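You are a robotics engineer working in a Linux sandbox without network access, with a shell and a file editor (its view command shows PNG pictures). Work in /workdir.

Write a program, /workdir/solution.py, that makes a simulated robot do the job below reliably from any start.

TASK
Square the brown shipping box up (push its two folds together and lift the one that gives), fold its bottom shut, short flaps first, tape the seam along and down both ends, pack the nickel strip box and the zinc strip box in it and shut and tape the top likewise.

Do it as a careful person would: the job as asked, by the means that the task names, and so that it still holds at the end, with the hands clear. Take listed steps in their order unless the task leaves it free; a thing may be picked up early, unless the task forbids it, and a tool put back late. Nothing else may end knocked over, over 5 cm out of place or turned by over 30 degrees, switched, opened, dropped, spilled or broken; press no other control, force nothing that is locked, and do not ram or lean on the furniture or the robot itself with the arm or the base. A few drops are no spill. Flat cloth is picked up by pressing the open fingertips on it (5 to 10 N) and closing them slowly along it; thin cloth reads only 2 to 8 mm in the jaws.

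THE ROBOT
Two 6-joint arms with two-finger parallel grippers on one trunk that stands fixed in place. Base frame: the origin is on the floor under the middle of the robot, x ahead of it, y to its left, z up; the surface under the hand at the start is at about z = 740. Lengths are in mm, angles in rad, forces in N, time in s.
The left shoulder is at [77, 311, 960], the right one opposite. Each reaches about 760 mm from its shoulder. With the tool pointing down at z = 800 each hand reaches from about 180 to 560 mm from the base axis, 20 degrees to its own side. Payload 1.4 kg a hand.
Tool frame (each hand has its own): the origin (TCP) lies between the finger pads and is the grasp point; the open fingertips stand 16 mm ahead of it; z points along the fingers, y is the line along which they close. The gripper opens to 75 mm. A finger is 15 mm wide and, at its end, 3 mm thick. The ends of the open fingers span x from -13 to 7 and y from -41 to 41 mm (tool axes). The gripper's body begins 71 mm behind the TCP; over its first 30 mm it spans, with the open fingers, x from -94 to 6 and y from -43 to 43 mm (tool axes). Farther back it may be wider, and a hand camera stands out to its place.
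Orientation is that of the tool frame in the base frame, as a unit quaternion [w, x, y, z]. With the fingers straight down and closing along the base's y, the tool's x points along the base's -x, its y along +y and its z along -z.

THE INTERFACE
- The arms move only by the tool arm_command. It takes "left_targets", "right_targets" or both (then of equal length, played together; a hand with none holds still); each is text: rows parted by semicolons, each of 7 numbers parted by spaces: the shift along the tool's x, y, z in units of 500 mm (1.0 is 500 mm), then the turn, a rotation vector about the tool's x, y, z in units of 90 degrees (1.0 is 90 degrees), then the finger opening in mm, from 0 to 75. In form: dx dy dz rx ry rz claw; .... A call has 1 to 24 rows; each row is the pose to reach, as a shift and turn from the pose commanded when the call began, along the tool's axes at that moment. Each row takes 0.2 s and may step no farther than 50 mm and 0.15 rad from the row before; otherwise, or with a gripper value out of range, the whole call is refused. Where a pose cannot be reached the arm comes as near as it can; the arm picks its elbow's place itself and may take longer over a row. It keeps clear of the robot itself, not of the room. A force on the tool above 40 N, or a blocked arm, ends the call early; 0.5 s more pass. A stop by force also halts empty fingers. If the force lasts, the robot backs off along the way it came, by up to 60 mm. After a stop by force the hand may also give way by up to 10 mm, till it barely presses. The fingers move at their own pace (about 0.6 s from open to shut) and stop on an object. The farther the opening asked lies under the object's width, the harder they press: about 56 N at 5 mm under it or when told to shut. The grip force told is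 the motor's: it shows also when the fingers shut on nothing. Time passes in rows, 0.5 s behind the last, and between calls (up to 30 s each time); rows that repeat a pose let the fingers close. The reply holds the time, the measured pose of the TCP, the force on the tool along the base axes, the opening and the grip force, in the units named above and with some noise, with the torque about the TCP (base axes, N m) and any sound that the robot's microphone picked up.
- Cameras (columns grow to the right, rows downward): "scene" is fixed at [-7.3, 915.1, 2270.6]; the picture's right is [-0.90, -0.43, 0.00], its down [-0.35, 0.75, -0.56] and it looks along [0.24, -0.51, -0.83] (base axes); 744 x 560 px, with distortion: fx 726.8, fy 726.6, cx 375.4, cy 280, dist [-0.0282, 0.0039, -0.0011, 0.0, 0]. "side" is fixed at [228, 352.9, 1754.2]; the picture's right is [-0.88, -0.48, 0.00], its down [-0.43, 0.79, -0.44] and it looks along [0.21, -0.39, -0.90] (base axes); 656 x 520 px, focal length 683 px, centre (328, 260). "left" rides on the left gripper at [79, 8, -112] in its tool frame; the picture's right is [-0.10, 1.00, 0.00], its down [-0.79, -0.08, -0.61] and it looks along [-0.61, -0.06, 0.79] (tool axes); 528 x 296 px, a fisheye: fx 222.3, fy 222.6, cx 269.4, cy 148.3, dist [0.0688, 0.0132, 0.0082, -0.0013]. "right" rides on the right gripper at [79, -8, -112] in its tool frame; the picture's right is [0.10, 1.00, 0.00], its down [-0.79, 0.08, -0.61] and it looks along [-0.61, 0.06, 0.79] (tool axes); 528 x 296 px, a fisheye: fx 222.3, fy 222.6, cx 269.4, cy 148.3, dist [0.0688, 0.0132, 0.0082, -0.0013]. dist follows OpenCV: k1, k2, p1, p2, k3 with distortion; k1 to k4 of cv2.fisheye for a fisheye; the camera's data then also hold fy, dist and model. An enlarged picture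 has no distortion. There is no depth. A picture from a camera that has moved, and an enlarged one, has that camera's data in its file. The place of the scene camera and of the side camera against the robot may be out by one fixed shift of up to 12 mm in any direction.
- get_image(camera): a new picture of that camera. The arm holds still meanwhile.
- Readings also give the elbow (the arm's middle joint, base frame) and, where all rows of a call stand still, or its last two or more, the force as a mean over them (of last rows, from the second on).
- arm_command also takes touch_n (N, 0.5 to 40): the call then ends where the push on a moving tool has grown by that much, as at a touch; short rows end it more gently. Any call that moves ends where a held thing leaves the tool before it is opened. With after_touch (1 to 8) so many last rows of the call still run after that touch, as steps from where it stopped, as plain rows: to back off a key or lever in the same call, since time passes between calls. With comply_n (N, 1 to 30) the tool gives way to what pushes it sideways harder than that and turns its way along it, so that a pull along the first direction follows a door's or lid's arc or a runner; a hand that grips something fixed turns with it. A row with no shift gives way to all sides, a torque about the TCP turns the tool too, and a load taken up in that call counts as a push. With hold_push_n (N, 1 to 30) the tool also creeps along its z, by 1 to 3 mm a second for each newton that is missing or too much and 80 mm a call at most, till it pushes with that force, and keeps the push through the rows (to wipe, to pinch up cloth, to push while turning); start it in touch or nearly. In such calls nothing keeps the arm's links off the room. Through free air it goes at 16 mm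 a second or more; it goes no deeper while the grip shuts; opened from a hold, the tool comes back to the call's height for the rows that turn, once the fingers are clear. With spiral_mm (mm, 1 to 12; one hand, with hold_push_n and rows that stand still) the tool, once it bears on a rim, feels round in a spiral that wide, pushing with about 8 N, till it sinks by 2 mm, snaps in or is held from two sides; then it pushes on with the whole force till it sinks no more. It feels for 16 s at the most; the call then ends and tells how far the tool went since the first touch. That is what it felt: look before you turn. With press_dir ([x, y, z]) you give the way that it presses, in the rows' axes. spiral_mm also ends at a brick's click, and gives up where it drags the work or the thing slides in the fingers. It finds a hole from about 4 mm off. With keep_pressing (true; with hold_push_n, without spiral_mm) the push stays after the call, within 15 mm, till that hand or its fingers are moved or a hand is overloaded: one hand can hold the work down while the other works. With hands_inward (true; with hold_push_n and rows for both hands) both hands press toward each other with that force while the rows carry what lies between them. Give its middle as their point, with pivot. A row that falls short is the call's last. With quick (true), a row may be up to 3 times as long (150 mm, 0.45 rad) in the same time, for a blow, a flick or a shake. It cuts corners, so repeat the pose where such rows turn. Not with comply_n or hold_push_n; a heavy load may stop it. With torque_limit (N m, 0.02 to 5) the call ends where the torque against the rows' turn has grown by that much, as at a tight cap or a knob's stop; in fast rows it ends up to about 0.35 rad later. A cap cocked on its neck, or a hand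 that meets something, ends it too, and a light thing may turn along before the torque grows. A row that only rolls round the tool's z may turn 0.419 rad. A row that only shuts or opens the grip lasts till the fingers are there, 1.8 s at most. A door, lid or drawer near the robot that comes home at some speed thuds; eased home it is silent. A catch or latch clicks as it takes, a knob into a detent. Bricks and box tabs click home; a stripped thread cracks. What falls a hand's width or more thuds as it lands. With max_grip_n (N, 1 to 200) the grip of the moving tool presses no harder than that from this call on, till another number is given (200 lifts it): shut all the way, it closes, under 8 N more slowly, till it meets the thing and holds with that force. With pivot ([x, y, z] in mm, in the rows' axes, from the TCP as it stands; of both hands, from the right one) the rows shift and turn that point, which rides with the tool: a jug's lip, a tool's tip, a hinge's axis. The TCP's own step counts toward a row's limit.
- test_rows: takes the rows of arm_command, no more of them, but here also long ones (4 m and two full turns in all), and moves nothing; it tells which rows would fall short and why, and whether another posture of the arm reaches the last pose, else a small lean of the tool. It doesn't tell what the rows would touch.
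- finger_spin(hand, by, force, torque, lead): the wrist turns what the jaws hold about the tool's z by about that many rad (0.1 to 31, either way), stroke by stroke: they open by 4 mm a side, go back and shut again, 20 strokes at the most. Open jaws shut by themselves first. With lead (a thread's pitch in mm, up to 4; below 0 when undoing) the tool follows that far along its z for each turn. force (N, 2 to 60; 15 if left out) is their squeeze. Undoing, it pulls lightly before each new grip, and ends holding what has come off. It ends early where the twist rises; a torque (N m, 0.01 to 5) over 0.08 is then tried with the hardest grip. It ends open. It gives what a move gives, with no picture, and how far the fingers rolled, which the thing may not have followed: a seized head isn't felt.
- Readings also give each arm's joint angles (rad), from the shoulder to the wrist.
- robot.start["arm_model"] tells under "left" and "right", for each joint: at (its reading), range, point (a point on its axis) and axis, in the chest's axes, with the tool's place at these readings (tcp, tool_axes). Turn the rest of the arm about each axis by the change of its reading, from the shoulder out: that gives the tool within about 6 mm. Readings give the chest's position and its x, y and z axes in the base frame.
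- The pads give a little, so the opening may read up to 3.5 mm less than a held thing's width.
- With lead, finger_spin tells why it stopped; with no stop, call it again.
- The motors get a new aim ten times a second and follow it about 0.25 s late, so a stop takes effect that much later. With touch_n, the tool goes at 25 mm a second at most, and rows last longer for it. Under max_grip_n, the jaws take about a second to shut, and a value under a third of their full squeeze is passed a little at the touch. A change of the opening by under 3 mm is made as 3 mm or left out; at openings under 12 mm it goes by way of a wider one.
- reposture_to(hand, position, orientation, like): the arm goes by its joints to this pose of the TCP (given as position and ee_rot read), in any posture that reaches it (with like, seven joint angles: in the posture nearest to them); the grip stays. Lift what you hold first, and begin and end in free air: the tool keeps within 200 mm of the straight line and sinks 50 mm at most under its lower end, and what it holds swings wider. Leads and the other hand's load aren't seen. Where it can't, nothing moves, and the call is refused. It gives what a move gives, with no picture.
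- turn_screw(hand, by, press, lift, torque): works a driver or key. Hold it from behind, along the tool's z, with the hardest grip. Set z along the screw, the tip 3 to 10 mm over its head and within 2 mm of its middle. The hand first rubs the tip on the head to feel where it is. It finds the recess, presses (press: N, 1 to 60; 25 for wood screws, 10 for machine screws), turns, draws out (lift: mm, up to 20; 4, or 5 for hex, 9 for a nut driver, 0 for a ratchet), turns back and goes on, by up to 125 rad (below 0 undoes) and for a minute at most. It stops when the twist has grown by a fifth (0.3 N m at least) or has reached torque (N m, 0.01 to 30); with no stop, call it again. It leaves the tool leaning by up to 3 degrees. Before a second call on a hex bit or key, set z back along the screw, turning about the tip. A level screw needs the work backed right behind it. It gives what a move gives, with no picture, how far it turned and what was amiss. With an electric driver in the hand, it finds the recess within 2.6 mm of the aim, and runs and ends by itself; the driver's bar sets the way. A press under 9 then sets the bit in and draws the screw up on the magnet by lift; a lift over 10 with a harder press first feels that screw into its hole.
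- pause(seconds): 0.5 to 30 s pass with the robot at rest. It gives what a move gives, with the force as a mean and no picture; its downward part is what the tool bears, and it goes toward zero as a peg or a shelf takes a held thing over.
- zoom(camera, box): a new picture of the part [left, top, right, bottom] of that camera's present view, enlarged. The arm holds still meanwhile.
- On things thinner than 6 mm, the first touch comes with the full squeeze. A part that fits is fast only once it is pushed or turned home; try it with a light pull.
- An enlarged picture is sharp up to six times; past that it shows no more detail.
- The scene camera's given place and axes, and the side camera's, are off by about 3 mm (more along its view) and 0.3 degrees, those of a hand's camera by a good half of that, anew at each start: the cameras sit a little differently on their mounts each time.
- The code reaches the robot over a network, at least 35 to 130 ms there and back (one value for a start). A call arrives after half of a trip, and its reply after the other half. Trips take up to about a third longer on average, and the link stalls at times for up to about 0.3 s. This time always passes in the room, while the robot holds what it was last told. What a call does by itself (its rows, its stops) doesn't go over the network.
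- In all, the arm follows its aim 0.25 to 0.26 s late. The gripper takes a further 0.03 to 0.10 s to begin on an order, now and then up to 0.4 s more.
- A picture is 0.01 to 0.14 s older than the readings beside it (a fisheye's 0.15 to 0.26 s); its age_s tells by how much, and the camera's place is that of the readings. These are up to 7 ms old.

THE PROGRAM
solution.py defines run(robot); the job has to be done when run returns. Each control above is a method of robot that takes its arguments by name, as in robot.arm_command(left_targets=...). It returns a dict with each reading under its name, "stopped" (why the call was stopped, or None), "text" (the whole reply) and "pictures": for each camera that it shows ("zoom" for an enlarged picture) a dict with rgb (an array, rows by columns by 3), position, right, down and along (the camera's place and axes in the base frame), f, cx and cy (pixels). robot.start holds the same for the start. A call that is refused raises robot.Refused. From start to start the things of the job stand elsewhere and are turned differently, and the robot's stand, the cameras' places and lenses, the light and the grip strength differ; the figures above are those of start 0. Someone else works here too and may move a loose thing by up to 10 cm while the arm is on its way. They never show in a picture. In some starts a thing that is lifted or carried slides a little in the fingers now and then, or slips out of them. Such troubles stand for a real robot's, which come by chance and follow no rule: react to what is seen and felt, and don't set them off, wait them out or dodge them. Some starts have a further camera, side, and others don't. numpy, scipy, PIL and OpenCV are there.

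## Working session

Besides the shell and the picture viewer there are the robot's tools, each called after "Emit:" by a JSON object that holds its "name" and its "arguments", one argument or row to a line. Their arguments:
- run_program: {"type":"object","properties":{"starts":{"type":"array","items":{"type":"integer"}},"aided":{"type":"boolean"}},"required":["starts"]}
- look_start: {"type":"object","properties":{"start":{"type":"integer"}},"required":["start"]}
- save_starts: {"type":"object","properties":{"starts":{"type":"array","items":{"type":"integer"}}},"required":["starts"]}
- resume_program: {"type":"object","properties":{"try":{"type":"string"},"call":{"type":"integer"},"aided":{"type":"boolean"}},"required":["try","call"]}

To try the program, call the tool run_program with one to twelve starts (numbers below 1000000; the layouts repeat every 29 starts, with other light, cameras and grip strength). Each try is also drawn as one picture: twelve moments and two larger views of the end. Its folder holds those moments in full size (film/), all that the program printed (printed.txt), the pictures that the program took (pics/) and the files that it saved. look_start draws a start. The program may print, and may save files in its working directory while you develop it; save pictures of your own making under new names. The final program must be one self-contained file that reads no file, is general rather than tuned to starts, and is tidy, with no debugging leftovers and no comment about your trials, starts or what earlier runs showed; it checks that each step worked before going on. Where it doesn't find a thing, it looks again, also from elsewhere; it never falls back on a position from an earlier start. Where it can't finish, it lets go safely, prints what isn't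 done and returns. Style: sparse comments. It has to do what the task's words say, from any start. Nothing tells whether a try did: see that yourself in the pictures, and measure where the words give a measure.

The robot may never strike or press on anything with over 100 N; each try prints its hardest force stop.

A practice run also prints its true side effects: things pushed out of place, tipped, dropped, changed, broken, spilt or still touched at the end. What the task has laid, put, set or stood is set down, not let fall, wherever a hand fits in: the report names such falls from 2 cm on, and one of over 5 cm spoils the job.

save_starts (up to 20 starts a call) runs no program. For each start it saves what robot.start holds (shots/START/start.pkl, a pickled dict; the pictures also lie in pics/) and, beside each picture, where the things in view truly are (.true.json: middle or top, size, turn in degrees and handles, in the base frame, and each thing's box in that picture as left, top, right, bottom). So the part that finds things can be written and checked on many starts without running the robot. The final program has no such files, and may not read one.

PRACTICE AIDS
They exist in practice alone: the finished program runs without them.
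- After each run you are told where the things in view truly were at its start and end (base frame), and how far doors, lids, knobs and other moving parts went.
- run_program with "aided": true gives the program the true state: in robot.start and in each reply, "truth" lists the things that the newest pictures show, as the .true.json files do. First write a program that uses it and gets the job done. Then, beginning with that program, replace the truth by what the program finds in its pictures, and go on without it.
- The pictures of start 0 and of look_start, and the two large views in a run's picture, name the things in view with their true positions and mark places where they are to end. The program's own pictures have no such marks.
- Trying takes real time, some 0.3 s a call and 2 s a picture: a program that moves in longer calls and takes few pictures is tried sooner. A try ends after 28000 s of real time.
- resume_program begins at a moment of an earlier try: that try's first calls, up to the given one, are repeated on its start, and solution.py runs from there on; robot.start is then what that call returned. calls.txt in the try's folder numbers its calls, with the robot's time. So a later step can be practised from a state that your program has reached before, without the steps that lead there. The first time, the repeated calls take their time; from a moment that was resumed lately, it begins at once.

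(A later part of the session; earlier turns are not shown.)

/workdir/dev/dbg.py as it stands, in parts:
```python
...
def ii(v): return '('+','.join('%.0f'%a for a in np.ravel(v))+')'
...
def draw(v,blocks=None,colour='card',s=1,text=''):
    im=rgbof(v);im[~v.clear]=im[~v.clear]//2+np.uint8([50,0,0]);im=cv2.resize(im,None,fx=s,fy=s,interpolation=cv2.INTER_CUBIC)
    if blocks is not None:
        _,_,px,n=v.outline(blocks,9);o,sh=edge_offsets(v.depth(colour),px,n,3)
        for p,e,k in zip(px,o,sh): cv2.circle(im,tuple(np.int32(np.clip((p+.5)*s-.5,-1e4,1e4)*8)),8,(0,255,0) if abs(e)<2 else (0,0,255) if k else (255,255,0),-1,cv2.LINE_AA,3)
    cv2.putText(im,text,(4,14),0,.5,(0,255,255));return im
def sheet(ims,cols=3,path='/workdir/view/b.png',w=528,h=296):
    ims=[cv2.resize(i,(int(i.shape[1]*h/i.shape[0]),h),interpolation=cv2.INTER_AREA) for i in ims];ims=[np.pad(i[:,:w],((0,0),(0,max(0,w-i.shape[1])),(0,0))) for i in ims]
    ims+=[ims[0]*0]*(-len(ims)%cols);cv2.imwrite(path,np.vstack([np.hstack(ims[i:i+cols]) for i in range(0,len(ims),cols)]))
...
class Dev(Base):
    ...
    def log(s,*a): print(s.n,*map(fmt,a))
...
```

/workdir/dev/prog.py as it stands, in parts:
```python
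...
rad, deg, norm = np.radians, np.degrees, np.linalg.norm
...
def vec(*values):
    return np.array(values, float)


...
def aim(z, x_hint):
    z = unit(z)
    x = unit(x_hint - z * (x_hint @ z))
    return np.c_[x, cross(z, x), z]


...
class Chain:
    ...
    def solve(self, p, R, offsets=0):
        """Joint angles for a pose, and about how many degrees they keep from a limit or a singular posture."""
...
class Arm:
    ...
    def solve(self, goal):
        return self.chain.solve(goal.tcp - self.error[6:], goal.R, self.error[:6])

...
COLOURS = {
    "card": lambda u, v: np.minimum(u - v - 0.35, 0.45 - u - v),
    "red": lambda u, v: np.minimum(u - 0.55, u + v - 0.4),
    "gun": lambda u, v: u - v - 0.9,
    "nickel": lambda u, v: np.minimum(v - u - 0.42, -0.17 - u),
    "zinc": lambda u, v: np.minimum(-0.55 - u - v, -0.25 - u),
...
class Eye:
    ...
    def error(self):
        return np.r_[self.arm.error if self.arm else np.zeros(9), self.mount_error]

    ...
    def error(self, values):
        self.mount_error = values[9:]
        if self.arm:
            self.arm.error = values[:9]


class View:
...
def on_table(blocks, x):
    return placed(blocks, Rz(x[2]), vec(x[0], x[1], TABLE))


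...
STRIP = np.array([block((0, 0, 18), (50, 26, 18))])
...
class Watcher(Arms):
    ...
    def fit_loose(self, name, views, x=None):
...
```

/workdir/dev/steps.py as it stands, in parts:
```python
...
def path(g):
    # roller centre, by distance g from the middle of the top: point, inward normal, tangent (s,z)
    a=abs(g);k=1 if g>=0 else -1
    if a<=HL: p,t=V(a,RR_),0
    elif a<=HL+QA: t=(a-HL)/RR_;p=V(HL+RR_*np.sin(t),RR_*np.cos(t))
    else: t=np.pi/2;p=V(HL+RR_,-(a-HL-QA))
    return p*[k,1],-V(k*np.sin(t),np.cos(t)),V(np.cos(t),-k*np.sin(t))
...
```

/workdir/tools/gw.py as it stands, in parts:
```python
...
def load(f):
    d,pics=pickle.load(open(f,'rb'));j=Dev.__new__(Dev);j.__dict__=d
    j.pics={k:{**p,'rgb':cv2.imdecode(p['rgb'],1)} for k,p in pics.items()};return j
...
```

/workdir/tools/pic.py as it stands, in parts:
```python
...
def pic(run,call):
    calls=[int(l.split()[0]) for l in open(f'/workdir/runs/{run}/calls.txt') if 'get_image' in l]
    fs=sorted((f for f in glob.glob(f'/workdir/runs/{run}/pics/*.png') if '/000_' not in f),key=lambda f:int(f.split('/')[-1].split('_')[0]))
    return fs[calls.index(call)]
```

```bash
cd /workdir; cat src/b_arm.py; cat tools/plan.py; cat /tmp/p.py; cat /tmp/g.py
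```

```text
# ---------------------------------------------------------------- arms

JOINTS = [0, 1, 3, 4, 5, 6]
STIFFNESS = vec(80, 80, 80, 10, 10, 10)
FRICTION = rad(vec(0.35, 1.2, 1.2, 1.0, 0.9, 0.9))
TIP = vec(0, 0, 15)
BLOCKED = 95  # a command farther than this from the tool would stop the arm


class Chain:
    def __init__(self, model, chest):
        self.home = vec(*model["at"])[JOINTS]
        self.low, self.high = np.array(model["range"])[JOINTS].T
        self.axes = np.array([unit(vec(*model["axis"][i])) for i in JOINTS])
        self.points = np.array(model["point"])[JOINTS] + chest
        self.p = vec(*model["tcp"]) + chest
        self.R = aim(vec(*model["tool_axes"][2]), vec(*model["tool_axes"][0]))
        self.wrist = self.points[5] + self.axes[5] * ((self.points[4] - self.points[5]) @ self.axes[5])

    def links(self, q):
        R, t, axes, points = np.eye(3), np.zeros(3), [], []
        for axis, point, angle in zip(self.axes, self.points, q - self.home):
            axes.append(R @ axis)
            points.append(R @ point + t)
            R = R @ rot(axis * angle)
            t = points[-1] - R @ point
        return R @ self.p + t, R @ self.R, np.array(axes), np.array(points)

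    def pose(self, q):
        return self.links(q)[:2]

    def solve(self, p, R, offsets=0):
        """Joint angles for a pose, and about how many degrees they keep from a limit or a singular posture."""
        A, P, R = self.axes, self.points, R @ self.R.T
        wrist = p + R @ (self.wrist - self.p) - P[0]
        base = turn_about(A[0], self.wrist - P[0], wrist)
        back = rot(-base * A[0])
        wrist, R = back @ wrist + P[0], back @ R
        side = np.arccos(np.clip(R @ A[5] @ A[1], -1, 1)) - np.arccos(A[5] @ A[1])
        side *= np.sign(A[4] @ cross(A[1], A[5]))
        pitch = turn_about(A[1], rot(side * A[4]) @ A[5], R @ A[5])
        roll = turn_about(A[5], self.R[:, 0], rot(-side * A[4]) @ rot(-pitch * A[1]) @ R @ self.R[:, 0])
        span = wrist - rot(pitch * A[1]) @ (self.wrist - P[3]) - P[1]
        upper, fore = P[2] - P[1], P[3] - P[2]
        bend = (span @ span - upper @ upper - fore @ fore) / (2 * norm(upper) * norm(fore))
        elbow = np.arccos(np.clip(bend, -1, 0.985)) - turn_about(A[1], upper, fore)
        shoulder = turn_about(A[1], upper + rot(elbow * A[1]) @ fore, span)
        q = self.home + [base, shoulder, elbow, pitch - shoulder - elbow, side, roll]
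        low, high = self.low + offsets, self.high + offsets
        q = rad(wrap(deg(q - (low + high) / 2))) + (low + high) / 2
        slack = min(deg(np.minimum(q - low, high - q).min()), (0.96 - bend) * 60, (norm((wrist - P[0])[:2]) - 35) / 2.5)
        return np.clip(q, low, high), slack


class Goal:
    """Where the tool point `at` is to be, and the force that it is to exert there."""

    def __init__(self, p, R, gap=None, force=(0, 0, 0), at=TIP):
        self.p, self.R, self.gap, self.force, self.at = vec(*p), R, gap, vec(*force), vec(*at)

    @property
    def tcp(self):
        return self.p - self.R @ self.at

    def but(self, shift=0, **changes):
        goal = Goal(**{**vars(self), **changes})
        goal.p = goal.p + shift
        return goal


def hand_parts(gap):
    """Convex pieces of a hand in its tool frame: two fingers, palm, camera and wrist."""
    finger = ((6, 15, 3), (-8, 15, 3), (6, -10, 11), (-32, -10, 11), (6, -32, 19), (-55, -32, 19), (-95, -52, 20),
              (6, -55, 24), (6, -20, 0), (-45, -20, 0), (6, -55, 0))
    wide = max(43, gap / 2 + 25)
    parts = [[(x, k * (gap / 2 + width), z) for x, z, width in finger] for k in (-1, 1)]
    parts += [list(product((-95, -45, 6), (-wide, 0, wide), (-56, -90))), list(product((35, 65, 100), (-22, 22), (-100, -138)))]
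    parts += [[(-44 + 40 * cos(a), 40 * sin(a), z) for a in range(0, 360, 60) for z in (-110, -160, -205)]]
    return [np.array(part, float) for part in parts]


class Arm:
    """One arm. `error` holds its joint offsets and base shift; poses and goals are corrected by it."""

    def __init__(self, name, reply):
        self.name, self.side = name, 1 if name == "left" else -1
        self.chain = Chain(reply["arm_model"][name], vec(*reply["chest position"]))
        self.error = np.zeros(9)
        self.unload()
        self.read(reply)
        self.resync()
        self.sent, self.adrift = self.chain.pose(self.joints), True

    def unload(self):
        self.load, self.grip, self.mass, self.mass_at, self.held = None, None, 0.0, np.zeros(3), np.zeros((0, 3))

    def read(self, reply):
        self.joints = vec(*reply[self.name + "_joint angles"])[JOINTS]
        self.gap = reply[self.name + "_finger_gap"]

    def resync(self):
        gap = self.goal.gap if hasattr(self, "goal") else 75
        self.q, self.lead = self.joints + self.error[:6], np.zeros(6)
        self.goal = Goal(self.point(), self.pose()[1], gap)

    def pose(self, q=None):
        p, R = self.chain.pose(self.joints + self.error[:6] if q is None else q)
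        return p + self.error[6:], R

    def point(self, at=TIP):
        p, R = self.pose()
        return p + R @ at

    def lag(self):
        return self.point(self.goal.at) - self.goal.p

    def solve(self, goal):
        return self.chain.solve(goal.tcp - self.error[6:], goal.R, self.error[:6])

    def parts(self, q, gap):
        p, R, _, joints = self.chain.links(q)
        limbs = [np.array([a + (b - a) * t + 40 * d for t in (0, 0.3, 0.6, 1) for d in (X, Y, Z, -Y, -Z)])
                 for a, b in (joints[[3, 2]], joints[[2, 1]])]
        return [part + self.error[6:] for part in [h @ R.T + p for h in hand_parts(gap) + [self.held]] + limbs]

    def body(self, q, gap):
        return np.vstack(self.parts(q, gap)[:-1])

    def fold(self, q):
        """The room between the hand's camera and the upper arm."""
        p, R, _, (_, shoulder, elbow, *_) = self.chain.links(q - self.error[:6])
        points, along = hand_parts(0)[3] @ R.T + p - shoulder, unit(elbow - shoulder)
        return norm(points - np.outer(np.clip(points @ along, 0, norm(elbow - shoulder)), along), axis=1).min() - 30

    def command(self, goal):
        """The pose to send so that the soft joints come to rest at the goal."""
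        q = self.solve(goal)[0]
        self.lead = np.clip(self.lead + (q - self.q) / 0.004, -1, 1)
        self.q, self.goal = q, goal
        p, R, axes, points = self.chain.links(q)
        torque = np.cross(axes, p + R @ goal.at - points) @ goal.force
        torque += np.cross(axes, p + R @ self.mass_at - points) @ Z * 9.81 * self.mass
        give = self.lead * FRICTION + torque / 1000 / STIFFNESS
        q = q - self.error[:6] + give / max(1, norm(give @ np.cross(axes, p - points)) / BLOCKED)
        return self.chain.pose(np.clip(q, self.chain.low + 0.005, self.chain.high - 0.005))

    def push(self):
        """The force at the tool point, from how far it is held off its goal."""
        p, R, axes, points = self.chain.links(self.q)
        J = np.cross(axes, p + R @ self.goal.at - points)
        return self.goal.force - np.linalg.solve(J.T @ (J / STIFFNESS[:, None]) / 1000, self.lag())


def between(p0, R0, p1, R1, t):
    return p0 + (p1 - p0) * t, rot(rotvec(R1 @ R0.T) * t) @ R0


def pieces(*ratios):
    return max(1, int(np.ceil(max(ratios) - 1e-6)))


def worst(margins):
    return -4 * np.log(np.exp(-np.clip(np.hstack(margins), -1000, 45) / 4).sum())


def best_of(options, margins):
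    return max(options, key=lambda option: worst(margins(option)))


def optimum(options, steps, margins):
    """The best that a local search finds from the three best options."""
    def cost(x):
        return -worst(margins(vec(*x)))

    results = [minimize(cost, x, method="Nelder-Mead", options={"maxfev": 160, "initial_simplex": np.vstack([x, x + np.diag(steps)])})
               for x in sorted(options, key=cost)[:3]]
    return min(results, key=lambda result: result.fun).x


class Arms:
    def __init__(self, robot):
        self.robot = robot
        self.left, self.right = Arm("left", robot.start), Arm("right", robot.start)
        self.both = (self.left, self.right)
        self.sounds = ""
        self.obstacles = {"shelf": [block((20, 0, 868), (152, 490, 40)), block((0, 0, 1200), (55, 55, 310))],
                          "table": [block((400, 0, TABLE - 100), (900, 1200, 100))]}

    def call(self, control, **arguments):
        reply = getattr(self.robot, control)(**arguments)
        if "left_position" in reply:
            for arm in self.both:
                arm.read(reply)
        self.sounds += str(reply.get("heard") or "")
        return reply

    def wait(self, seconds):
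        for _ in range(pieces(seconds / 30)):
            self.call("pause", seconds=seconds / pieces(seconds / 30))

    def move(self, paths, step=30, turn=0.1, hold=1):
        """Leads each arm's tool through its goals, in step with the other."""
        paths = {arm: [path] if isinstance(path, Goal) else path for arm, path in paths.items()}
        rows = {arm: [] for arm in paths}
        for i in range(max(map(len, paths.values()))):
            legs = {}
            for arm, path in paths.items():
                b, a = path[min(i, len(path) - 1)], arm.goal
                legs[arm] = a.but(p=a.tcp + a.R @ b.at), b.but(gap=a.gap if b.gap is None else b.gap)
            n = max(pieces(norm(b.p - a.p) / step, norm(rotvec(b.R @ a.R.T)) / turn, norm(b.force - a.force) / 2.5)
                    for a, b in legs.values())
            for t in np.arange(1, n + 1) / n:
                poses = {}
                for arm, (a, b) in legs.items():
                    goal = Goal(*between(a.p, a.R, b.p, b.R, t), b.gap, a.force + (b.force - a.force) * t, b.at)
                    poses[arm] = (*(rows[arm][-1][:2] if rows[arm] else arm.sent), *arm.command(goal))
                m = max(pieces(norm(p1 - p0) / 48, norm(rotvec(R1 @ R0.T)) / 0.145) for p0, R0, p1, R1 in poses.values())
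                for arm in paths:
                    rows[arm] += [(*between(*poses[arm], (j + 1) / m), arm.goal.gap) for j in range(m)]
        self.send({arm: r + r[-1:] * hold for arm, r in rows.items()})

    def send(self, rows):
        while count := min(map(len, rows.values())):
            count, targets = pieces(count / pieces(count / 24)), {}
            for arm, part in rows.items():
                p0, R0 = arm.sent
                lines = [np.r_[R0.T @ (p - p0) / 500, rotvec(R0.T @ R) / (np.pi / 2), gap] for p, R, gap in part[:count]]
                targets[arm.name + "_targets"] = "; ".join(" ".join("%.5f" % v for v in line) for line in lines)
            reply = self.call("arm_command", **targets)
            if reply["stopped"]:
                for arm in self.both:  # a stop resets the command of the resting arm, too
                    arm.sent, arm.adrift = arm.chain.pose(arm.joints), True
                    arm.resync()
                raise Trouble("a move was stopped: %s" % reply["stopped"])
            for arm, key in product(rows, reply):
                if key.startswith(arm.name) and "reach" in key:  # a row that falls short ends the call for both arms
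                    arm.adrift, count = True, min(count, *map(int, re.findall(r"row (\d+)", reply[key]) or [count]))
            for arm, part in rows.items():
                arm.sent, rows[arm] = part[count - 1][:2], part[count:]

    def firm_up(self, *arms):
        """Adds the level force that the tools lack to stand at their goals."""
        self.move({arm: arm.goal.but(force=np.r_[np.clip(arm.push()[:2], -6, 6), arm.goal.force[2]]) for arm in arms}, hold=2)

    def grip(self, arm, gap):
        self.move({arm: arm.goal.but(gap=gap)}, hold=4)

    def anchor(self, arm):
        """Makes the commanded pose exactly known; for use in free air."""
        p, R = arm.chain.pose(arm.joints)
        try:
            self.call("reposture_to", hand=arm.name, position=p.tolist(), orientation=to_quaternion(R).tolist(),
                      like=np.insert(arm.joints, 2, 0).tolist())
        except self.robot.Refused:
            return
        arm.resync()
        arm.sent, arm.adrift = (p, R), False

    def clearance(self, arm, postures, gap=None, ignore=()):
        gap = max(arm.gap, arm.goal.gap) if gap is None else gap
        points = np.vstack([arm.body(q, gap) for q in postures])
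        room = distance(points, np.vstack([b for name, b in self.obstacles.items() if name not in ignore]))
        if "arm" not in ignore:
            other = self.right if arm is self.left else self.left
            room = np.minimum(room, norm(points[:, None] - other.body(other.q, other.gap), axis=2).min(1) - 30)
        return np.minimum(room.reshape(len(postures), -1).min(1), [arm.fold(q) for q in postures])

    def margins(self, arm, goals, ignore=(), held=None):
        """How far the goals keep from joint limits and from obstacles, both in about millimetres."""
        postures, slacks = zip(*map(arm.solve, goals))
        before, arm.held = arm.held, arm.held if held is None else held
        room = self.clearance(arm, postures, max(goal.gap or 0 for goal in goals), ignore)
        arm.held = before
        return np.r_[2 * np.array(slacks), room]

    def eased(self, arm, goal):
        """The goal, with the hand leaning towards its shoulder as far as it must to get there."""
        axis = unit(cross(goal.p - arm.chain.points[0], Z))
        return max((goal.but(R=rot(axis * rad(a)) @ goal.R) for a in range(31)), key=lambda g: min(arm.solve(g)[1], 3))

    def home(self, arm):
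        return Goal((290, 330 * arm.side, 1000), Ry(-15) @ DOWN)

    def travel(self, arm, goal, hold=1):
        """Goes to a goal by the joints, over or round what is in the way."""
        def detours(g):
            away = unit(arm.chain.points[0] * (1, 1, 0) - g.p * (1, 1, 0))
            shifts = (70 * Z, -70 * g.R[:, 2], 150 * Z + 30 * away, 60 * Z + 90 * away, 230 * Z + 70 * away)
            return [[]] + [[q] for q, slack in (arm.solve(g.but(s)) for s in shifts) if slack > -12]

        def steps(route):
            return [a + (b - a) * t for a, b in zip(route, route[1:])
                    for n in [pieces(np.abs(b - a).max() / 0.09)] for t in np.arange(1, n + 1) / n]

        if arm.adrift:
            self.anchor(arm)
        end, home = arm.solve(goal)[0], arm.solve(self.home(arm))[0]
        gap = max(arm.gap, arm.goal.gap if goal.gap is None else goal.gap)
        routes = [[arm.q, *a, *m, *b, end] for m in ([], [home]) for a in detours(arm.goal) for b in detours(goal)]
        routes.sort(key=lambda route: np.abs(np.diff(route, axis=0)).max(1).sum() + 0.05 * len(route))
        near = np.minimum(self.clearance(arm, [arm.q, end], gap), 25) - 2
        best, best_room = None, -np.inf
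        for path in map(steps, routes):
            rise = 3 * np.arange(len(path))
            room = (self.clearance(arm, path, gap) - np.minimum(22, np.minimum(near[0] + rise, near[1] + rise[::-1]))).min()
            if room > best_room:
                best, best_room = path, room
            if room >= 0:
                break
        way = [Goal(*arm.pose(q), goal.gap, at=(0, 0, 0)) for q in best[:-1]]
        pace = 0.5 if arm.load else 1
        self.move({arm: way + [goal]}, step=48 * pace, turn=0.145 * pace, hold=hold)
        if arm.adrift or norm(arm.lag()) > 25:
            self.log("anchor", arm.name, arm.lag())
            self.anchor(arm)
            self.move({arm: goal}, hold=hold)

    def park(self, *arms):
        for arm in arms or self.both:
            self.travel(arm, self.home(arm))


import sys;sys.path.insert(0,'/workdir/dev')
from dbg import *
class Rb: start=pickle.load(open('/workdir/shots/0/start.pkl','rb'))
S=pickle.load(open('/workdir/dev/sites.pkl','rb'))
def site(s):
    j=Dev(Rb) if hasattr(prog,'Job') else Planner(Rb);d=S[s];j.bounds,j.leaflet=d['bounds'],d['leaflet'];j.obstacles['leaflet']=on_table(LEAFLET,j.leaflet);j.places['box']=d['places']['box'];j.obstacles['box']=box_shape('side',j.places['box'])
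    for k in LOOSE: j.note(k,d['places'][k])
    return j
def low(m):
    v=[np.min(a) for a in m];k=int(np.argmin(v));return '%.0f#%d.%d'%(v[k],k,np.argmin(m[k]))
if __name__=='__main__':
  for s in map(int,sys.argv[1:]):
    j=site(s);t=time.time();j.plan_sites();T=j.sites;A=j.work_area()
    print(s,ii(T['flat']),ii(T['bottom flaps'][:2]),low(j.squaring_margins(np.r_[T['flat'],T['bottom flaps'][:2]])),'|',ii(T['top flaps']),low(j.short_flap_margins(T['top flaps'],'top')),*['| '+ii(T[e])+' '+low(j.sealing_margins(T[e],e)) for e in RIM],'|',ii([distance(corners(j.obstacles[k]),A).min() for k in STRIPS]),'%.0fs'%(time.time()-t))
import sys;sys.path.insert(0,'/workdir/tools')
from wall import *
out={}
for s in map(int,sys.argv[1:]):
    j=site(s);j.plan_sites();T=j.sites;out[s]=T
    def r(x,end):
        a=j.right;c=a.chain;g=framed(x,taping(on_handle(x[3]),CORNER,9),RIM[end]);return norm((g.tcp+g.R@c.R.T@(c.wrist-c.p)-c.points[0])[:2])
    print(s,*['| '+ii(T[e])+' '+low(j.sealing_margins(T[e],e))+' w%.0f r%.0f'%(worst(j.sealing_margins(T[e],e)),r(T[e],e)) for e in RIM],flush=True)
    pickle.dump(T,open('/tmp/sites_%d.pkl'%s,'wb'))
import sys;sys.path.insert(0,'/workdir/dev');sys.path.insert(0,'/workdir/tools')
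from dbg import *
from pic import pic
from PIL import Image
ims=[]
def test(run,call,lean):
    f=sorted(glob.glob('/workdir/runs/%s/ck_[0-9]*.pkl'%run),key=os.path.getmtime)[-1]
    j=Dev.__new__(Dev);j.__dict__=pickle.load(open(f,'rb'));p=pic(run,call);d=json.load(open(p[:-4]+'.json'));d['rgb']=np.array(Image.open(p).convert('RGB'))
    a=j.right;a.gap=21;v=View(j.eyes[a],d,[]);v.mount=v.eye.mount;v.settle(v.eye.error)
    b=carried(GUN_BUTT,on_handle(lean),*a.pose());px=v.project(corners(b));red=sample(v.depth('red'),px[None])
    print(run,call,p[-12:],(red>0).sum(),(red<0).sum(),len(px));im=rgbof(v)
    for q in px: cv2.circle(im,tuple(np.int32(q)),2,(0,255,0),-1)
    ims.append(im)
for r,c,l in (('114_start150',222,24),('114_start150',227,24),('114_start152',243,24),('114_start149',244,24),('114_start163',205,10),('112_start116',250,29)):
    calls=[int(x.split()[0]) for x in open('/workdir/runs/%s/calls.txt'%r) if 'get_image' in x]
    c=next(k for k in calls if k>=c and 'right' in pic(r,k));test(r,c,l)
sheet(ims)
```

```bash
cd /workdir; cat tools/f.sh; cat tools/s.sh; tools/f.sh 117_start141 415 520 | cut -c1-200 | head -120
```

```text
f () 
{ 
    awk -v a=$2 -v b=$3 '{n=$1+0; if(n>0)c=n} c>=a&&c<=b' runs/$1/log.txt | grep -vE "${4:-^CK}" | sed 's/\.0\b//g; s/-0\b/0/g' | cut -c1-${W:-170}
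}
f "$@"
#!/bin/bash
# one-paragraph summary per start
cd /workdir; n=${RUN:-$(ls -d runs/*/ | sort -V | tail -1 | sed 's#runs/##; s/_.*//')}
for d in $(ls -d runs/${n}_* | sort -V); do echo -n "== $d: "; grep -E "whole False|STEP|TROUBLE|retry|FAILED|DONE|STOPPED|\*\* .*(stopped|thud|reach)" $d/log.txt | sed -E 's/^([0-9]+) STEP ([a-z_]+) (.).*/\1:\2/; s/ T front.*//; s/the commanded pose is now the measured one//; s/(reach [a-z]+).*: (the arm[^;]*).*/\1 \2/' | grep -v "\*\* .*stopped" | sed -E "s,a move was stopped: stopped in ,,; s,shift_box,sh,; s,fold_short,fs,; s,open_box,open,; s,stand_up,up,; s,turn_over,over," | cut -c1-${W:-110} | head -${N:-45} | tr '\n' '|'; echo; done
422 box top (436,-82.9,0.5,90.6,-2.8,0.4,2.8,1.6) 0.95 254
422 box bottom (437.8,-150.3,0.6,92.9,89,83.6,86.8,85) 0.35 135
     T front(434,-10,787) yaw -1 tilt 90 shear 89 B 90/90/90/90 T 1/0/1/0
422 STEP pack top
  ! slack -12 left (396,-53,1070) (32,64,24,91,68,60)
424 contents nickel 0
424 contents zinc 0
424 pack nickel [(7.3,6.9,7.8,-25.9,176.4,169,151.7,117.5) 27.2] (0,1,0)
427 nickel (409.8,133.3,0.8) 0.85 116
427 take nickel 0 [0 -30 0] 72.8 45
429 nickel (412.3,131.5,0.3) 1.00 75
430 at nickel (-3.3,1.2,0.3)
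437 confirm (0.1,0.2,0.2) 0.91 [[79 90] [90 93] [48 55]]
  ! slack -14 left (469,-53,798) (45,77,24,80,90,-46)
  ! slack -14 left (469,-53,798) (45,77,24,80,90,-46)
  ! slack -13 left (469,-53,773) (45,79,24,77,90,-46)
442 **  stopped in row 4 (left hand): the force on the tool passed its limit at 40 N (the readings are from after the stop); the commanded pose is now the measured one
  ! slack -13 left (469,-53,773) (45,79,24,77,90,-46)
443 down (-14,18.3,13.7) (0.6,0.2,0)
  ! slack -13 left (469,-53,773) (45,79,24,77,90,-46)
  ! slack -13 left (469,-53,773) (45,79,24,77,90,-46)
445 **  stopped in row 2 (left hand): the force on the tool passed its limit at 40 N (the readings are from after the stop); the commanded pose is now the measured one
446 TROUBLE a move was stopped: stopped in row 2 (left hand): the force on the tool passed its limit at 40 N (the readings are from after the stop); the commanded pose is
Beginning anew: a move was stopped: stopped in row 2 (left hand): the force on the tool passed its limit at 40 N (the readings are from after the stop); the commanded pos
  ! slack -9 left (463,-49,1029) (45,48,24,85,91,-46)
456 box top (438.6,-77.3,-1.2,90.6,0.6,0.4,1.7,1.1) 0.96 260
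     T front(437,-5,787) yaw -2 tilt 90 shear 89 B 90/90/90/90 T 1/0/0/0
456 STEP pack top
  ! slack -12 left (399,-47,1070) (32,64,24,91,68,60)
458 contents nickel 31
458 contents zinc 0
458 pack zinc [(6.3,7.9,9.8,18.5,138.1,144.7,147.3,140) 37] (0,1,0)
461 zinc (530.9,137.3,89.8) 0.46 67
461 zinc (508,137.2,90.6) 0.54 79
461 take zinc 180 [0 -30 0] 57.1 45
463 zinc (517,134.5,90) 0.22 16
463 TROUBLE the zinc has been moved
Beginning anew: the zinc has been moved.
471 box top (442.5,-106.1,3.7,91.1,0.5,1.1,0.6,1.8) 0.92 258
     T front(435,-35,787) yaw 3 tilt 90 shear 89 B 90/90/90/90 T 1/0/-1/0
471 STEP pack top
  ! slack -20 left (403,-76,1070) (34,64,24,91,68,62)
472 anchor left (-14.5,10.4,-23.7)
  ! slack -20 left (403,-76,1070) (34,64,24,91,68,62)
475 contents nickel 38
475 contents zinc 0
475 pack zinc [(8.7,9.4,7.2,-6.4,150.5,155.3,140.8,99.4) 31.5] (0.1,1,0)
478 zinc (531,142.6,89.8) 0.41 55
478 zinc (484.3,147.3,89.8) 0.52 75
478 take zinc 180 [0 -30 0] 77.4 45
480 zinc (481.6,138.8,90) 0.25 19
480 TROUBLE the zinc has been moved
Beginning anew: the zinc has been moved.
489 box top (447.5,-122.6,4.8,91,0.9,1.4,3.3,1.5) 0.95 270
     T front(439,-50,787) yaw 4 tilt 90 shear 89 B 90/90/90/90 T 1/0/1/0
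489 STEP pack top
  ! slack -26 left (408,-93,1070) (35,65,24,91,68,64)
490 anchor left (-24.3,18.3,-27.9)
  ! slack -26 left (408,-93,1070) (35,65,24,91,68,64)
493 contents nickel 38
493 contents zinc 0
493 pack zinc [(6.2,6.2,7.4,-22.1,154.2,157.4,140,96.9) 28.3] (0.1,1,0)
  ! slack -1 left (416,-61,947) (34,61,25,91,68,63)
496 zinc (483.8,140.4,90.2) 0.29 42
496 zinc (175.6,-335.5,69.2) 0.37 66
  ! slack -1 left (36,-256,1145) (81,52,24,81,85,110)
498 ** reach left row 14 (row 14: the arm would meet the other arm; short by 18 mm and 0.052 rad) [('(82,53,24,81,84,111)', 262, 51), ('(82,53,24,81,84,111)', 262, 51)]
499 ** reach left row 1 (row 1: the arm would meet the other arm; short by 19 mm and 0.07 rad) [('(82,53,24,81,84,111)', 262, 51), ('(82,53,24,81,84,111)', 262, 51)]
500 anchor left (23.4,23.2,-6.4)
  ! slack -1 left (36,-256,1145) (81,52,24,81,85,110)
502 ** reach left row 1 (row 1: the arm would meet the other arm; short by 21 mm and 0.07 rad) [('(82,53,24,81,84,111)', 263, 51), ('(82,53,24,81,84,111)', 263, 51)]
503 ** reach left row 1 (row 1: the arm would meet the other arm; short by 18 mm and 0.07 rad) [('(82,53,24,81,84,111)', 263, 51), ('(82,53,24,81,84,111)', 263, 51)]
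506 zinc (175.6,-335.5,69.2) 0.00 0
506 zinc (530.5,133.6,90.3) 0.74 55
510 zinc (530.6,133.6,90.7) 0.77 116
510 take zinc 180 [0 -30 0] 38.7 45
513 zinc (524.3,122,90.4) 0.27 20
513 TROUBLE the zinc has been moved
Beginning anew: the zinc has been moved.
  ! slack -4 left (531,162,915) (21,60,24,91,90,-68)
```

```bash
cd /workdir; ls runs/117_start141/ | grep fit_04[2-9] ; cat tools/pics.py; cat tools/pic.py; sed -n 1,200p dev/dbg.py
```

```text
fit_0422.jpg
fit_0456.jpg
fit_0471.jpg
fit_0489.jpg
import sys,cv2,numpy as np
sys.path.insert(0,'/workdir/tools')
from pic import pic
run=sys.argv[1];cols=int(sys.argv[2]);ims=[]
for c in map(int,sys.argv[3:]):
    im=cv2.imread(pic(run,c));h=296 if cols<4 else 222;w=528 if cols<4 else 396
    if im.shape[0]>400: im=im[60:480]
    im=cv2.resize(im,(w,h),interpolation=cv2.INTER_AREA);im=cv2.convertScaleAbs(im,alpha=1.3);cv2.putText(im,str(c),(4,14),0,.5,(0,255,255));ims.append(im)
ims+=[ims[0]*0]*(-len(ims)%cols)
cv2.imwrite('/workdir/view/b.png',np.vstack([np.hstack(ims[i:i+cols]) for i in range(0,len(ims),cols)]))
import glob
def pic(run,call):
    calls=[int(l.split()[0]) for l in open(f'/workdir/runs/{run}/calls.txt') if 'get_image' in l]
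    fs=sorted((f for f in glob.glob(f'/workdir/runs/{run}/pics/*.png') if '/000_' not in f),key=lambda f:int(f.split('/')[-1].split('_')[0]))
    return fs[calls.index(call)]
import sys,os,pickle,glob,json,time
sys.path.insert(0,'/workdir/dev')
from prog import *
import prog
np.set_printoptions(precision=2,suppress=True,linewidth=170)
def ii(v): return '('+','.join('%.0f'%a for a in np.ravel(v))+')'
def ff(v): return '('+','.join('%.1f'%a for a in np.ravel(v))+')'
def rgbof(v):
    g=1/np.maximum(np.exp(v.chroma).max(2),1)*v.light
    return np.clip(np.dstack([np.exp(v.chroma[...,1])*g,g,np.exp(v.chroma[...,0])*g])*1.25,0,255).astype(np.uint8)
def draw(v,blocks=None,colour='card',s=1,text=''):
    im=rgbof(v);im[~v.clear]=im[~v.clear]//2+np.uint8([50,0,0]);im=cv2.resize(im,None,fx=s,fy=s,interpolation=cv2.INTER_CUBIC)
    if blocks is not None:
        _,_,px,n=v.outline(blocks,9);o,sh=edge_offsets(v.depth(colour),px,n,3)
        for p,e,k in zip(px,o,sh): cv2.circle(im,tuple(np.int32(np.clip((p+.5)*s-.5,-1e4,1e4)*8)),8,(0,255,0) if abs(e)<2 else (0,0,255) if k else (255,255,0),-1,cv2.LINE_AA,3)
    cv2.putText(im,text,(4,14),0,.5,(0,255,255));return im
def sheet(ims,cols=3,path='/workdir/view/b.png',w=528,h=296):
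    ims=[cv2.resize(i,(int(i.shape[1]*h/i.shape[0]),h),interpolation=cv2.INTER_AREA) for i in ims];ims=[np.pad(i[:,:w],((0,0),(0,max(0,w-i.shape[1])),(0,0))) for i in ims]
    ims+=[ims[0]*0]*(-len(ims)%cols);cv2.imwrite(path,np.vstack([np.hstack(ims[i:i+cols]) for i in range(0,len(ims),cols)]))
def things(s):
    T={}
    for f in glob.glob('/workdir/shots/%d/pics/*.true.json'%s): T.update({t['name'].replace('brown shipping ',''):t for t in json.load(open(f))['things']})
    return T
DRY=bool(os.environ.get('DRY'))
def quiet():
    if not DRY: sys.stdout=open('log.txt','w',buffering=1)
def armstr(a):
    return '%s%s e%s g%.0f'%(a.name[0].upper(),ii(a.point(a.goal.at)),ii(a.lag()),a.gap)
def fmt(a):
    if isinstance(a,(float,np.floating)): return '%.2f'%a if abs(a)<3 else '%.1f'%a
    if isinstance(a,np.ndarray): return ff(a)
    if isinstance(a,(list,tuple)): return '['+' '.join(map(fmt,a))+']'
    return str(a)
Base=getattr(prog,'Job',Watcher)
class Dev(Base):
    n=0;verbose=False
    def __init__(s,robot):
        s.truth={};s.took(robot.start);super().__init__(robot)
    def took(s,r):
        for t in r.get('truth',[]): s.truth[t['name'].replace('brown shipping ','')]=t
    def call(s,control,**k):
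        s.n+=1;r=super().call(control,**k);s.took(r)
        if control=='arm_command' and not DRY:
            with open('dev.txt','a') as f:
                for a,part in s.rows.items():
                    n=k[a.name+'_targets'].count(';')+1
                    if r['stopped']: n=min(n,int(re.findall(r'row (\d+)',r['stopped'])[0]))
                    p,R,_=part[n-1];p1,R1=a.chain.pose(a.joints);d=norm(p-p1)
                    if d>35 or r['stopped']: print(s.n,a.name,'%.0f %.1f'%(d,deg(norm(rotvec(R@R1.T)))),ii(p-p1),ff(deg(a.chain.solve(p,R)[0]-a.joints)),ii(deg(a.joints)),'step %.0f'%norm(p-a.sent[0]),n,'STOP' if r['stopped'] and a.name in r['stopped'] else '',file=f)
        if control=='get_image': s.pics={**getattr(s,'pics',{}),**r['pictures']}
        if r.get('heard') not in(None,'','rip') or r.get('stopped'): print(s.n,'**',r.get('heard') or '',r.get('stopped') or '')
        for k_,v in r.items():
            if 'reach' in k_:
                a=s.left if k_.startswith('left') else s.right;Q=[a.chain.solve(p,R)[0]+a.error[:6] for p,R,_ in s.rows.get(a,[])[-4:]]
                print(s.n,'** reach',a.name,str(v)[:100],[(ii(deg(q)),int(a.fold(q)),int(distance(a.body(q,22),np.array(s.obstacles['shelf'])).min())) for q in Q[-2:]])
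        return r
    def send(s,rows):
        s.rows=rows;super().send(rows);s.rows={}
    def log(s,*a): print(s.n,*map(fmt,a))
    def move(s,paths,**k):
        for a,p in paths.items():
            for g in([p] if isinstance(p,Goal) else p):
                sl=a.solve(g)[1]
                if sl<-1: print('  ! slack %.0f'%sl,a.name,ii(g.p),ii(deg(a.solve(g)[0])));break
        super().move(paths,**k)
        if s.verbose: print(s.n,*[armstr(a) for a in paths])
    def save(s,name):
        if DRY: return
        d={k:v for k,v in s.__dict__.items() if k not in('robot','pics','rows')};pickle.dump(d,open('ck_%s.pkl'%name,'wb'));print('CK',name)
def restore(robot,run,name):
    j=Dev.__new__(Dev);j.__dict__=pickle.load(open(glob.glob('/workdir/runs/%s*/ck_%s.pkl'%(run,name))[0],'rb'));j.robot=robot
    j.__dict__.setdefault('aimed',None);j.__dict__.setdefault('inside',{});j.__dict__.setdefault('tried',Counter())
    if DRY: robot.attach(j)
    return j
def tbox(s):
    T=s.truth;g=lambda n:('%.0f'%T['box '+n]['now']) if 'box '+n in T and 'now' in T['box '+n] else '-'
    b=T.get('box',{})
    return 'T front%s yaw %s tilt %s shear %s B %s T %s'%(ii(b.get('centre',[])),b.get('yaw'),b.get('tilt'),g('left wall'),'/'.join(g(k+' bottom flap') for k in('left','right','front','back')),'/'.join(g(k+' top flap') for k in('left','right','front','back')))
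class Stop(Exception): pass
def _fb(s):
    if s.n>getattr(s,'n0',-1): s.save('%d'%s.n)
    try: return Base.find_box(s)
    finally: print('    ',tbox(s))
def _fit(s,up,x,views):
    f=Base.fit_box(s,up,x,views)
    if not DRY and f.score>getattr(s,'bestfit',{}).get(s.n,0):
        s.bestfit={s.n:f.score};sheet([draw(v,f.blocks,text='%d %.2f'%(s.n,f.score)) for v in views],3,'fit_%04d.jpg'%s.n)
    return f
def _ns(s,x):
    st=Base.next_step(s,x)
    if st and UNTIL and (st[0].__name__+' '+s.up).startswith(UNTIL[0]): raise Stop
    return st
UNTIL=[]
Dev.find_box=_fb;Dev.fit_box=_fit;Dev.next_step=_ns
def trueroller(s):
    from scipy.optimize import least_squares
    g=s.truth['red tape gun'];C=vec(*g['centre']);H=vec(*g['handles'][0])-C;G0=s.right.pose()[1]@s.right.grip.R.T
    def res(w):
        G=rot(w)@G0;y=rad(g['yaw'])
        return np.r_[G@vec(-94,-17,0)-H,100*(G[2,2]-cos(g['tilt'])),100*(G[1,0]*np.cos(y)-G[0,0]*np.sin(y)),2*w]
    w=least_squares(res,np.zeros(3)).x;G=rot(w)@G0
    return C+G@vec(141.5,-50.5,0),G,deg(G0.T@w)
def trueclosed(s):
    t=s.truth['box'];u=Rz(t['yaw'])@X;v=np.cross(Z,u);c=vec(*t['centre'])
    k=np.sign(v@(vec(*s.truth['box back wall']['centre'])-c));c=c+72*k*v;return vec(c[0],c[1],wrap(t['yaw'],180))

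def go(robot,run=None,ck=None,until=None):
    quiet();j=restore(robot,run,ck) if run else Dev(robot);UNTIL[:]=[until] if until else [];j.n0=j.n
    try:
        if not run: j.attempt(j.survey);j.plan_sites();print({k:ii(v) for k,v in j.sites.items()})
        j.work();j.attempt(j.return_gun);j.park();print('DONE',tbox(j));ends(j)
    except Stop: print('STOPPED')
    except Trouble as e: print('FAILED',e,tbox(j));j.save('fail');j.let_go()
    except Exception:
        import traceback;print('FAILED CRASH',traceback.format_exc()[-900:]);j.save('fail')
    return j
def _probe(s,height):
    if 'box' not in s.truth: return ''
    P,G,w=trueroller(s);b=trueclosed(s);x=s.places['box'];t=to_local(b,P,height);r=to_local(x,s.right.point(roller_in(s.right.grip)),height)-getattr(s,'offset',0);r0=to_local(x,s.right.point(roller_in(s.grasp)),height)
    return 'true%s err%s raw%s box%s seen %.1f %s sight %.1f %d'%(ii(t),ii(r-t),ii(r0-t),ii(b-x[:3]),s.seen[0],ii(s.seen[1][[0,2,4,5]]),*s.sight[:2])
Dev.probe=_probe
def _trace(s,i,way,y,press,pull,height,rip):
    s.tr=(s.tr if i%6 else [])+['%.0f/%.0f'%(way,y)]
    if i%6==5: print(s.n,*s.tr,'P%d/%.1f'%(press,pull),s.probe(height))
Dev.trace=_trace
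def _wg(s,*a,**k):
    try: Base.watch_grip(s,*a,**k)
    except Trouble:
        if 'red tape gun' in s.truth and holds(s.right,'gun'): print('  grip',s.seen[0],ff(s.seen[1]),'true roller err',ii(s.right.point(roller_in(s.grasp))-trueroller(s)[0]),ii(s.right.point(roller_in(s.right.grip))-trueroller(s)[0]))
        raise
Dev.watch_grip=_wg
def _wb(s):
    Base.watch_box(s)
    try:
        pics={k:{**p,'rgb':cv2.imencode('.png',p['rgb'])[1]} for k,p in s.pics.items() if k in('right','scene')}
        d={k:v for k,v in s.__dict__.items() if k not in('robot','pics','rows')};pickle.dump((d,pics),open('w_%04d.pkl'%s.n,'wb'))
    except Exception as e: print('dump',e)
#Dev.watch_box=_wb

def from_quaternion(q):
    return rot(unit(vec(*q[1:]) + 1e-12) * 2 * np.arctan2(norm(q[1:]), q[0]))
def ends(j):
    x=lengthwise(j.places['box']);ims=[]
    far=[(a,b*k,c) for a in(50,80,110) for b in(0,100,160,220) for c in (130,180,230) for k in(-1,1)]
    for tgt,offs in (((-103,0,-45),[(-120,60,170),(-120,120,150),(-140,160,120)]),((103,0,-45),far),((0,0,0),[(-60,-120,260),(-60,120,260)])):
        try:
            t=from_local(x,vec(*tgt),RIM['top'])
            opts=[(arm,viewpoint(t+Rz(x[2])@vec(*o),t,u),o) for arm in j.both for o in offs for u in range(0,360,30)]
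            opts=[o for o in opts if o[0].solve(o[1])[1]>3]
            arm,g,o=max(opts,key=lambda o:min(j.margins(o[0],[o[1]]).min(),25)+30*abs(o[2][0])/norm(o[2]))
            v=j.look_from(arm,g);im=rgbof(v)
            if tgt[0]:
                k=np.sign(tgt[0]);src=v.project(np.array([from_local(x,vec(103.5*k,-k*y,z),TABLE) for z in range(110,-15,-1) for y in range(-80,80)])).reshape(125,160,2).astype(np.float32)
                im=cv2.resize(cv2.remap(im,src[...,0],src[...,1],cv2.INTER_LINEAR),None,fx=1.3,fy=1.3)
            else:
                src=v.project(np.array([from_local(x,vec(a,y,0),RIM['top']) for y in range(80,-80,-1) for a in range(-115,115)])).reshape(160,230,2).astype(np.float32)
                im=cv2.remap(im,src[...,0],src[...,1],cv2.INTER_LINEAR)
            ims.append(im[:160]);j.park(arm)
        except (Trouble,ValueError) as e: print('ends',e)
    cv2.imwrite('ends.png',np.hstack(ims))
def _peek(s):
    s.look('scene');print('   peek',tbox(s))
Dev.peek=_peek
def _peek(s):
    s.look('scene');print('   peek',tbox(s),'gap',s.right.gap)
    if os.path.exists('/workdir/dev/ZOOM'):
        s.zs=getattr(s,'zs',[])+[s.robot.zoom(camera='right',box=[240,100,300,145])['pictures']['zoom']['rgb'][...,::-1]];s.n+=1;sheet(s.zs,4,w=400,h=300)
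Dev.peek=_peek
def _peek(s):
    s.look('scene');s.look(s.left);print(s.n,'peek',*[armstr(a) for a in s.both],tbox(s))
Dev.peek=_peek
```

```bash
cd /workdir; cat > /tmp/z.py <<'E'
import sys;sys.path.insert(0,'/workdir/dev');sys.path.insert(0,'/workdir/tools')
from dbg import *
from pic import pic
from PIL import Image
run='117_start141'
j=Dev.__new__(Dev);j.__dict__=pickle.load(open('/workdir/runs/%s/ck_415.pkl'%run,'rb'))
calls=[int(x.split()[0]) for x in open('/workdir/runs/%s/calls.txt'%run) if 'get_image' in x]
print([c for c in calls if 420<c<520])
ims=[]
for c in (426,460,461,463,477,478,480,509,513):
    if c not in calls: continue
    p=pic(run,c);rgb=np.array(Image.open(p).convert('RGB'))
    name='scene' if 'scene' in p else 'left'
    eye=j.eyes['scene'] if name=='scene' else j.eyes[j.left]
    f=cv2.GaussianBlur(rgb.astype(np.float32),(0,0),.8)+4
    u,v=np.moveaxis(np.log(f[...,::2]/f[...,1:2])-eye.cast,2,0)
    z=COLOURS['zinc'](u,v)>0
    im=np.clip(rgb[...,::-1]*1.3,0,255).astype(np.uint8)
    cs,_=cv2.findContours(np.uint8(z),cv2.RETR_LIST,cv2.CHAIN_APPROX_NONE);cv2.drawContours(im,cs,-1,(0,0,255),1)
    cv2.putText(im,str(c),(4,14),0,.5,(0,255,255));ims.append(im)
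    print(c,name,eye.cast,z.sum(), np.median(u[z]) if z.any() else 0,np.median(v[z]) if z.any() else 0)
sheet(ims)
E
python3 /tmp/z.py; grep -n "zinc" runs/117_start141/log.txt | head -8
```

```text
[422, 424, 426, 427, 429, 435, 436, 437, 450, 453, 456, 458, 460, 461, 463, 466, 468, 471, 475, 477, 478, 480, 484, 486, 489, 493, 495, 496, 505, 506, 509, 510, 513, 517, 519]
426 left [-0.03  0.02] 733 -0.4448531377315521 -0.42622308611869814
460 left [-0.03  0.02] 1606 -0.44890485286712645 -0.4094349163770676
461 scene [-0.03  0.02] 754 -0.39461482644081114 -0.40248105108737947
463 left [-0.03  0.02] 2370 -0.46608362674713133 -0.39413944065570833
477 left [-0.03  0.02] 1553 -0.454519282579422 -0.41611136674880983
478 scene [-0.03  0.02] 749 -0.39714489459991453 -0.40095745205879213
480 left [-0.03  0.02] 2360 -0.46783442378044127 -0.3895402717590332
509 left [-0.03  0.02] 905 -0.45778379917144774 -0.41979862928390504
513 left [-0.03  0.02] 2097 -0.47192965030670164 -0.39260672211647035
4:42 zinc (556.3,60.4,116.9) 0.70 356
17:68 zinc (555.7,55.8,117.0) 0.90 135
18:68 stow zinc (535.0,130.0,90.0) [37.5 34.0 35.0 41.7 34.2] [-45.9 37.1 102.8 10.9 5]
19:68 take zinc 180 [20 0 0] 36.4 41.6
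20:70 zinc (555.9,54.4,116.4) 1.00 74
21:71 at zinc (-0.1,0.2,3.5)
148:424 contents zinc 0
173:458 contents zinc 0
```

View /workdir/view/b.png

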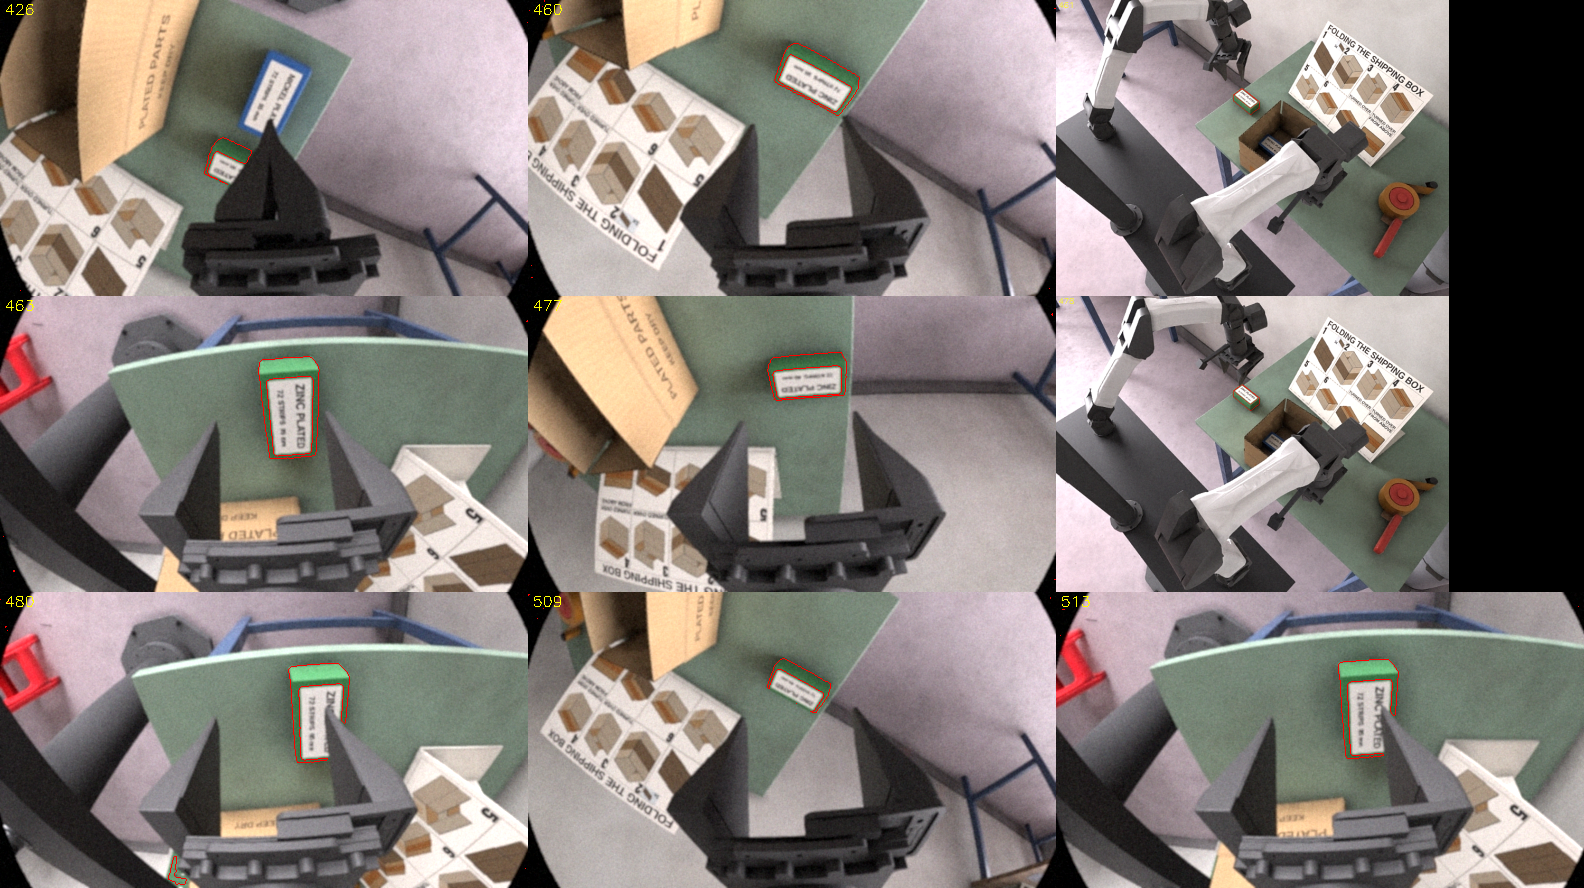

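```bash
cd /workdir; cat > tools/offview.py <<'E'
import sys;sys.path.insert(0,'/workdir/dev');sys.path.insert(0,'/workdir/tools')
from dbg import *
from pic import pic
from PIL import Image
def job(run,ck):
    j=Dev.__new__(Dev);j.__dict__=pickle.load(open('/workdir/runs/%s/ck_%s.pkl'%(run,ck),'rb'));return j
def offview(j,run,c,gap=75):
    p=pic(run,c);d=json.load(open(p[:-4]+'.json'));d['rgb']=np.array(Image.open(p).convert('RGB'))
    name=p[:-4].split('_')[-1]
    if name=='scene': return View(j.eyes['scene'],d,[])
    a=getattr(j,name);e=j.eyes[a];Rc=aim(vec(*d['along']),vec(*d['right']));R=Rc@e.mount[1].T;P=vec(*d['position'])-R@e.mount[0]
    a.joints=a.chain.solve(P,R)[0];a.gap=gap
    return View(e,d,[a])
E
cat > /tmp/z.py <<'E'
import sys;sys.path.insert(0,'/workdir/tools')
from offview import *
run='117_start141';j=job(run,415);ims=[]
print(j.left.error[:6]*57.3,j.places['zinc'])
for c in (426,460,461,463,477,478,480,509,513):
    v=offview(j,run,c)
    x=vec(530.6,133.6,90.7)
    f=j.fit_loose('zinc',[v],x);print(c,ii(deg(j.left.joints)),ii(v.p))
    ims.append(draw(v,on_table(STRIP,x),'zinc',text=str(c)))
sheet(ims)
E
python3 /tmp/z.py; grep -n "^4[56][0-9] " runs/117_start141/dev.txt | head -20; sed -n '446,472p' runs/117_start141/calls.txt | cut -c1-100
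```

```text
[ 0.39 -0.22  0.23  3.16  1.68 -5.64] [535. 130.  90.]
415 zinc (523.2,139.5,90.5) 0.28 10
426 (13,30,89,62,75,48) (334,138,1023)
415 zinc (521.3,138.7,91.5) 0.24 18
460 (11,34,76,57,77,48) (391,137,1022)
415 zinc (531.1,134.5,89.9) 0.78 58
461 (11,34,76,57,77,48) (22,-437,1692)
415 zinc (527.4,134.2,90.3) 1.00 75
463 (21,49,66,62,88,-63) (515,249,958)
415 zinc (546.4,136.0,89.1) 0.21 16
477 (20,40,66,68,90,26) (368,146,1020)
415 zinc (531.1,134.5,90.0) 0.70 52
478 (20,40,66,68,90,26) (22,-437,1692)
415 zinc (528.0,132.6,90.5) 1.00 60
480 (21,42,78,57,88,-63) (491,258,956)
415 zinc (530.3,133.2,91.1) 0.75 58
509 (13,14,88,61,78,51) (315,142,1093)
415 zinc (524.2,121.9,90.4) 0.27 20
513 (20,55,54,67,88,-63) (537,244,959)
183:457 left 47 14.1 (-41,16,-18) (0.5,2.0,-0.4,11.9,-1.3,1.3) (31,63,24,75,67,65) step 426 19 
446 944.3 s arm_command
447 946.4 s arm_command
448 947.2 s reposture_to
449 951.9 s arm_command
450 952.0 s get_image
451 952.9 s reposture_to
452 956.7 s arm_command
453 956.9 s get_image
454 959.9 s arm_command
455 963.6 s arm_command
456 963.7 s get_image
457 968.8 s arm_command
458 969.0 s get_image
459 972.4 s arm_command
460 972.5 s get_image
461 972.6 s get_image
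462 978.8 s arm_command
463 978.9 s get_image
464 981.0 s arm_command
465 986.7 s arm_command
466 986.8 s get_image
467 989.7 s arm_command
468 989.8 s get_image
469 992.9 s arm_command
470 995.6 s arm_command
471 995.7 s get_image
472 1001.1 s arm_command
```

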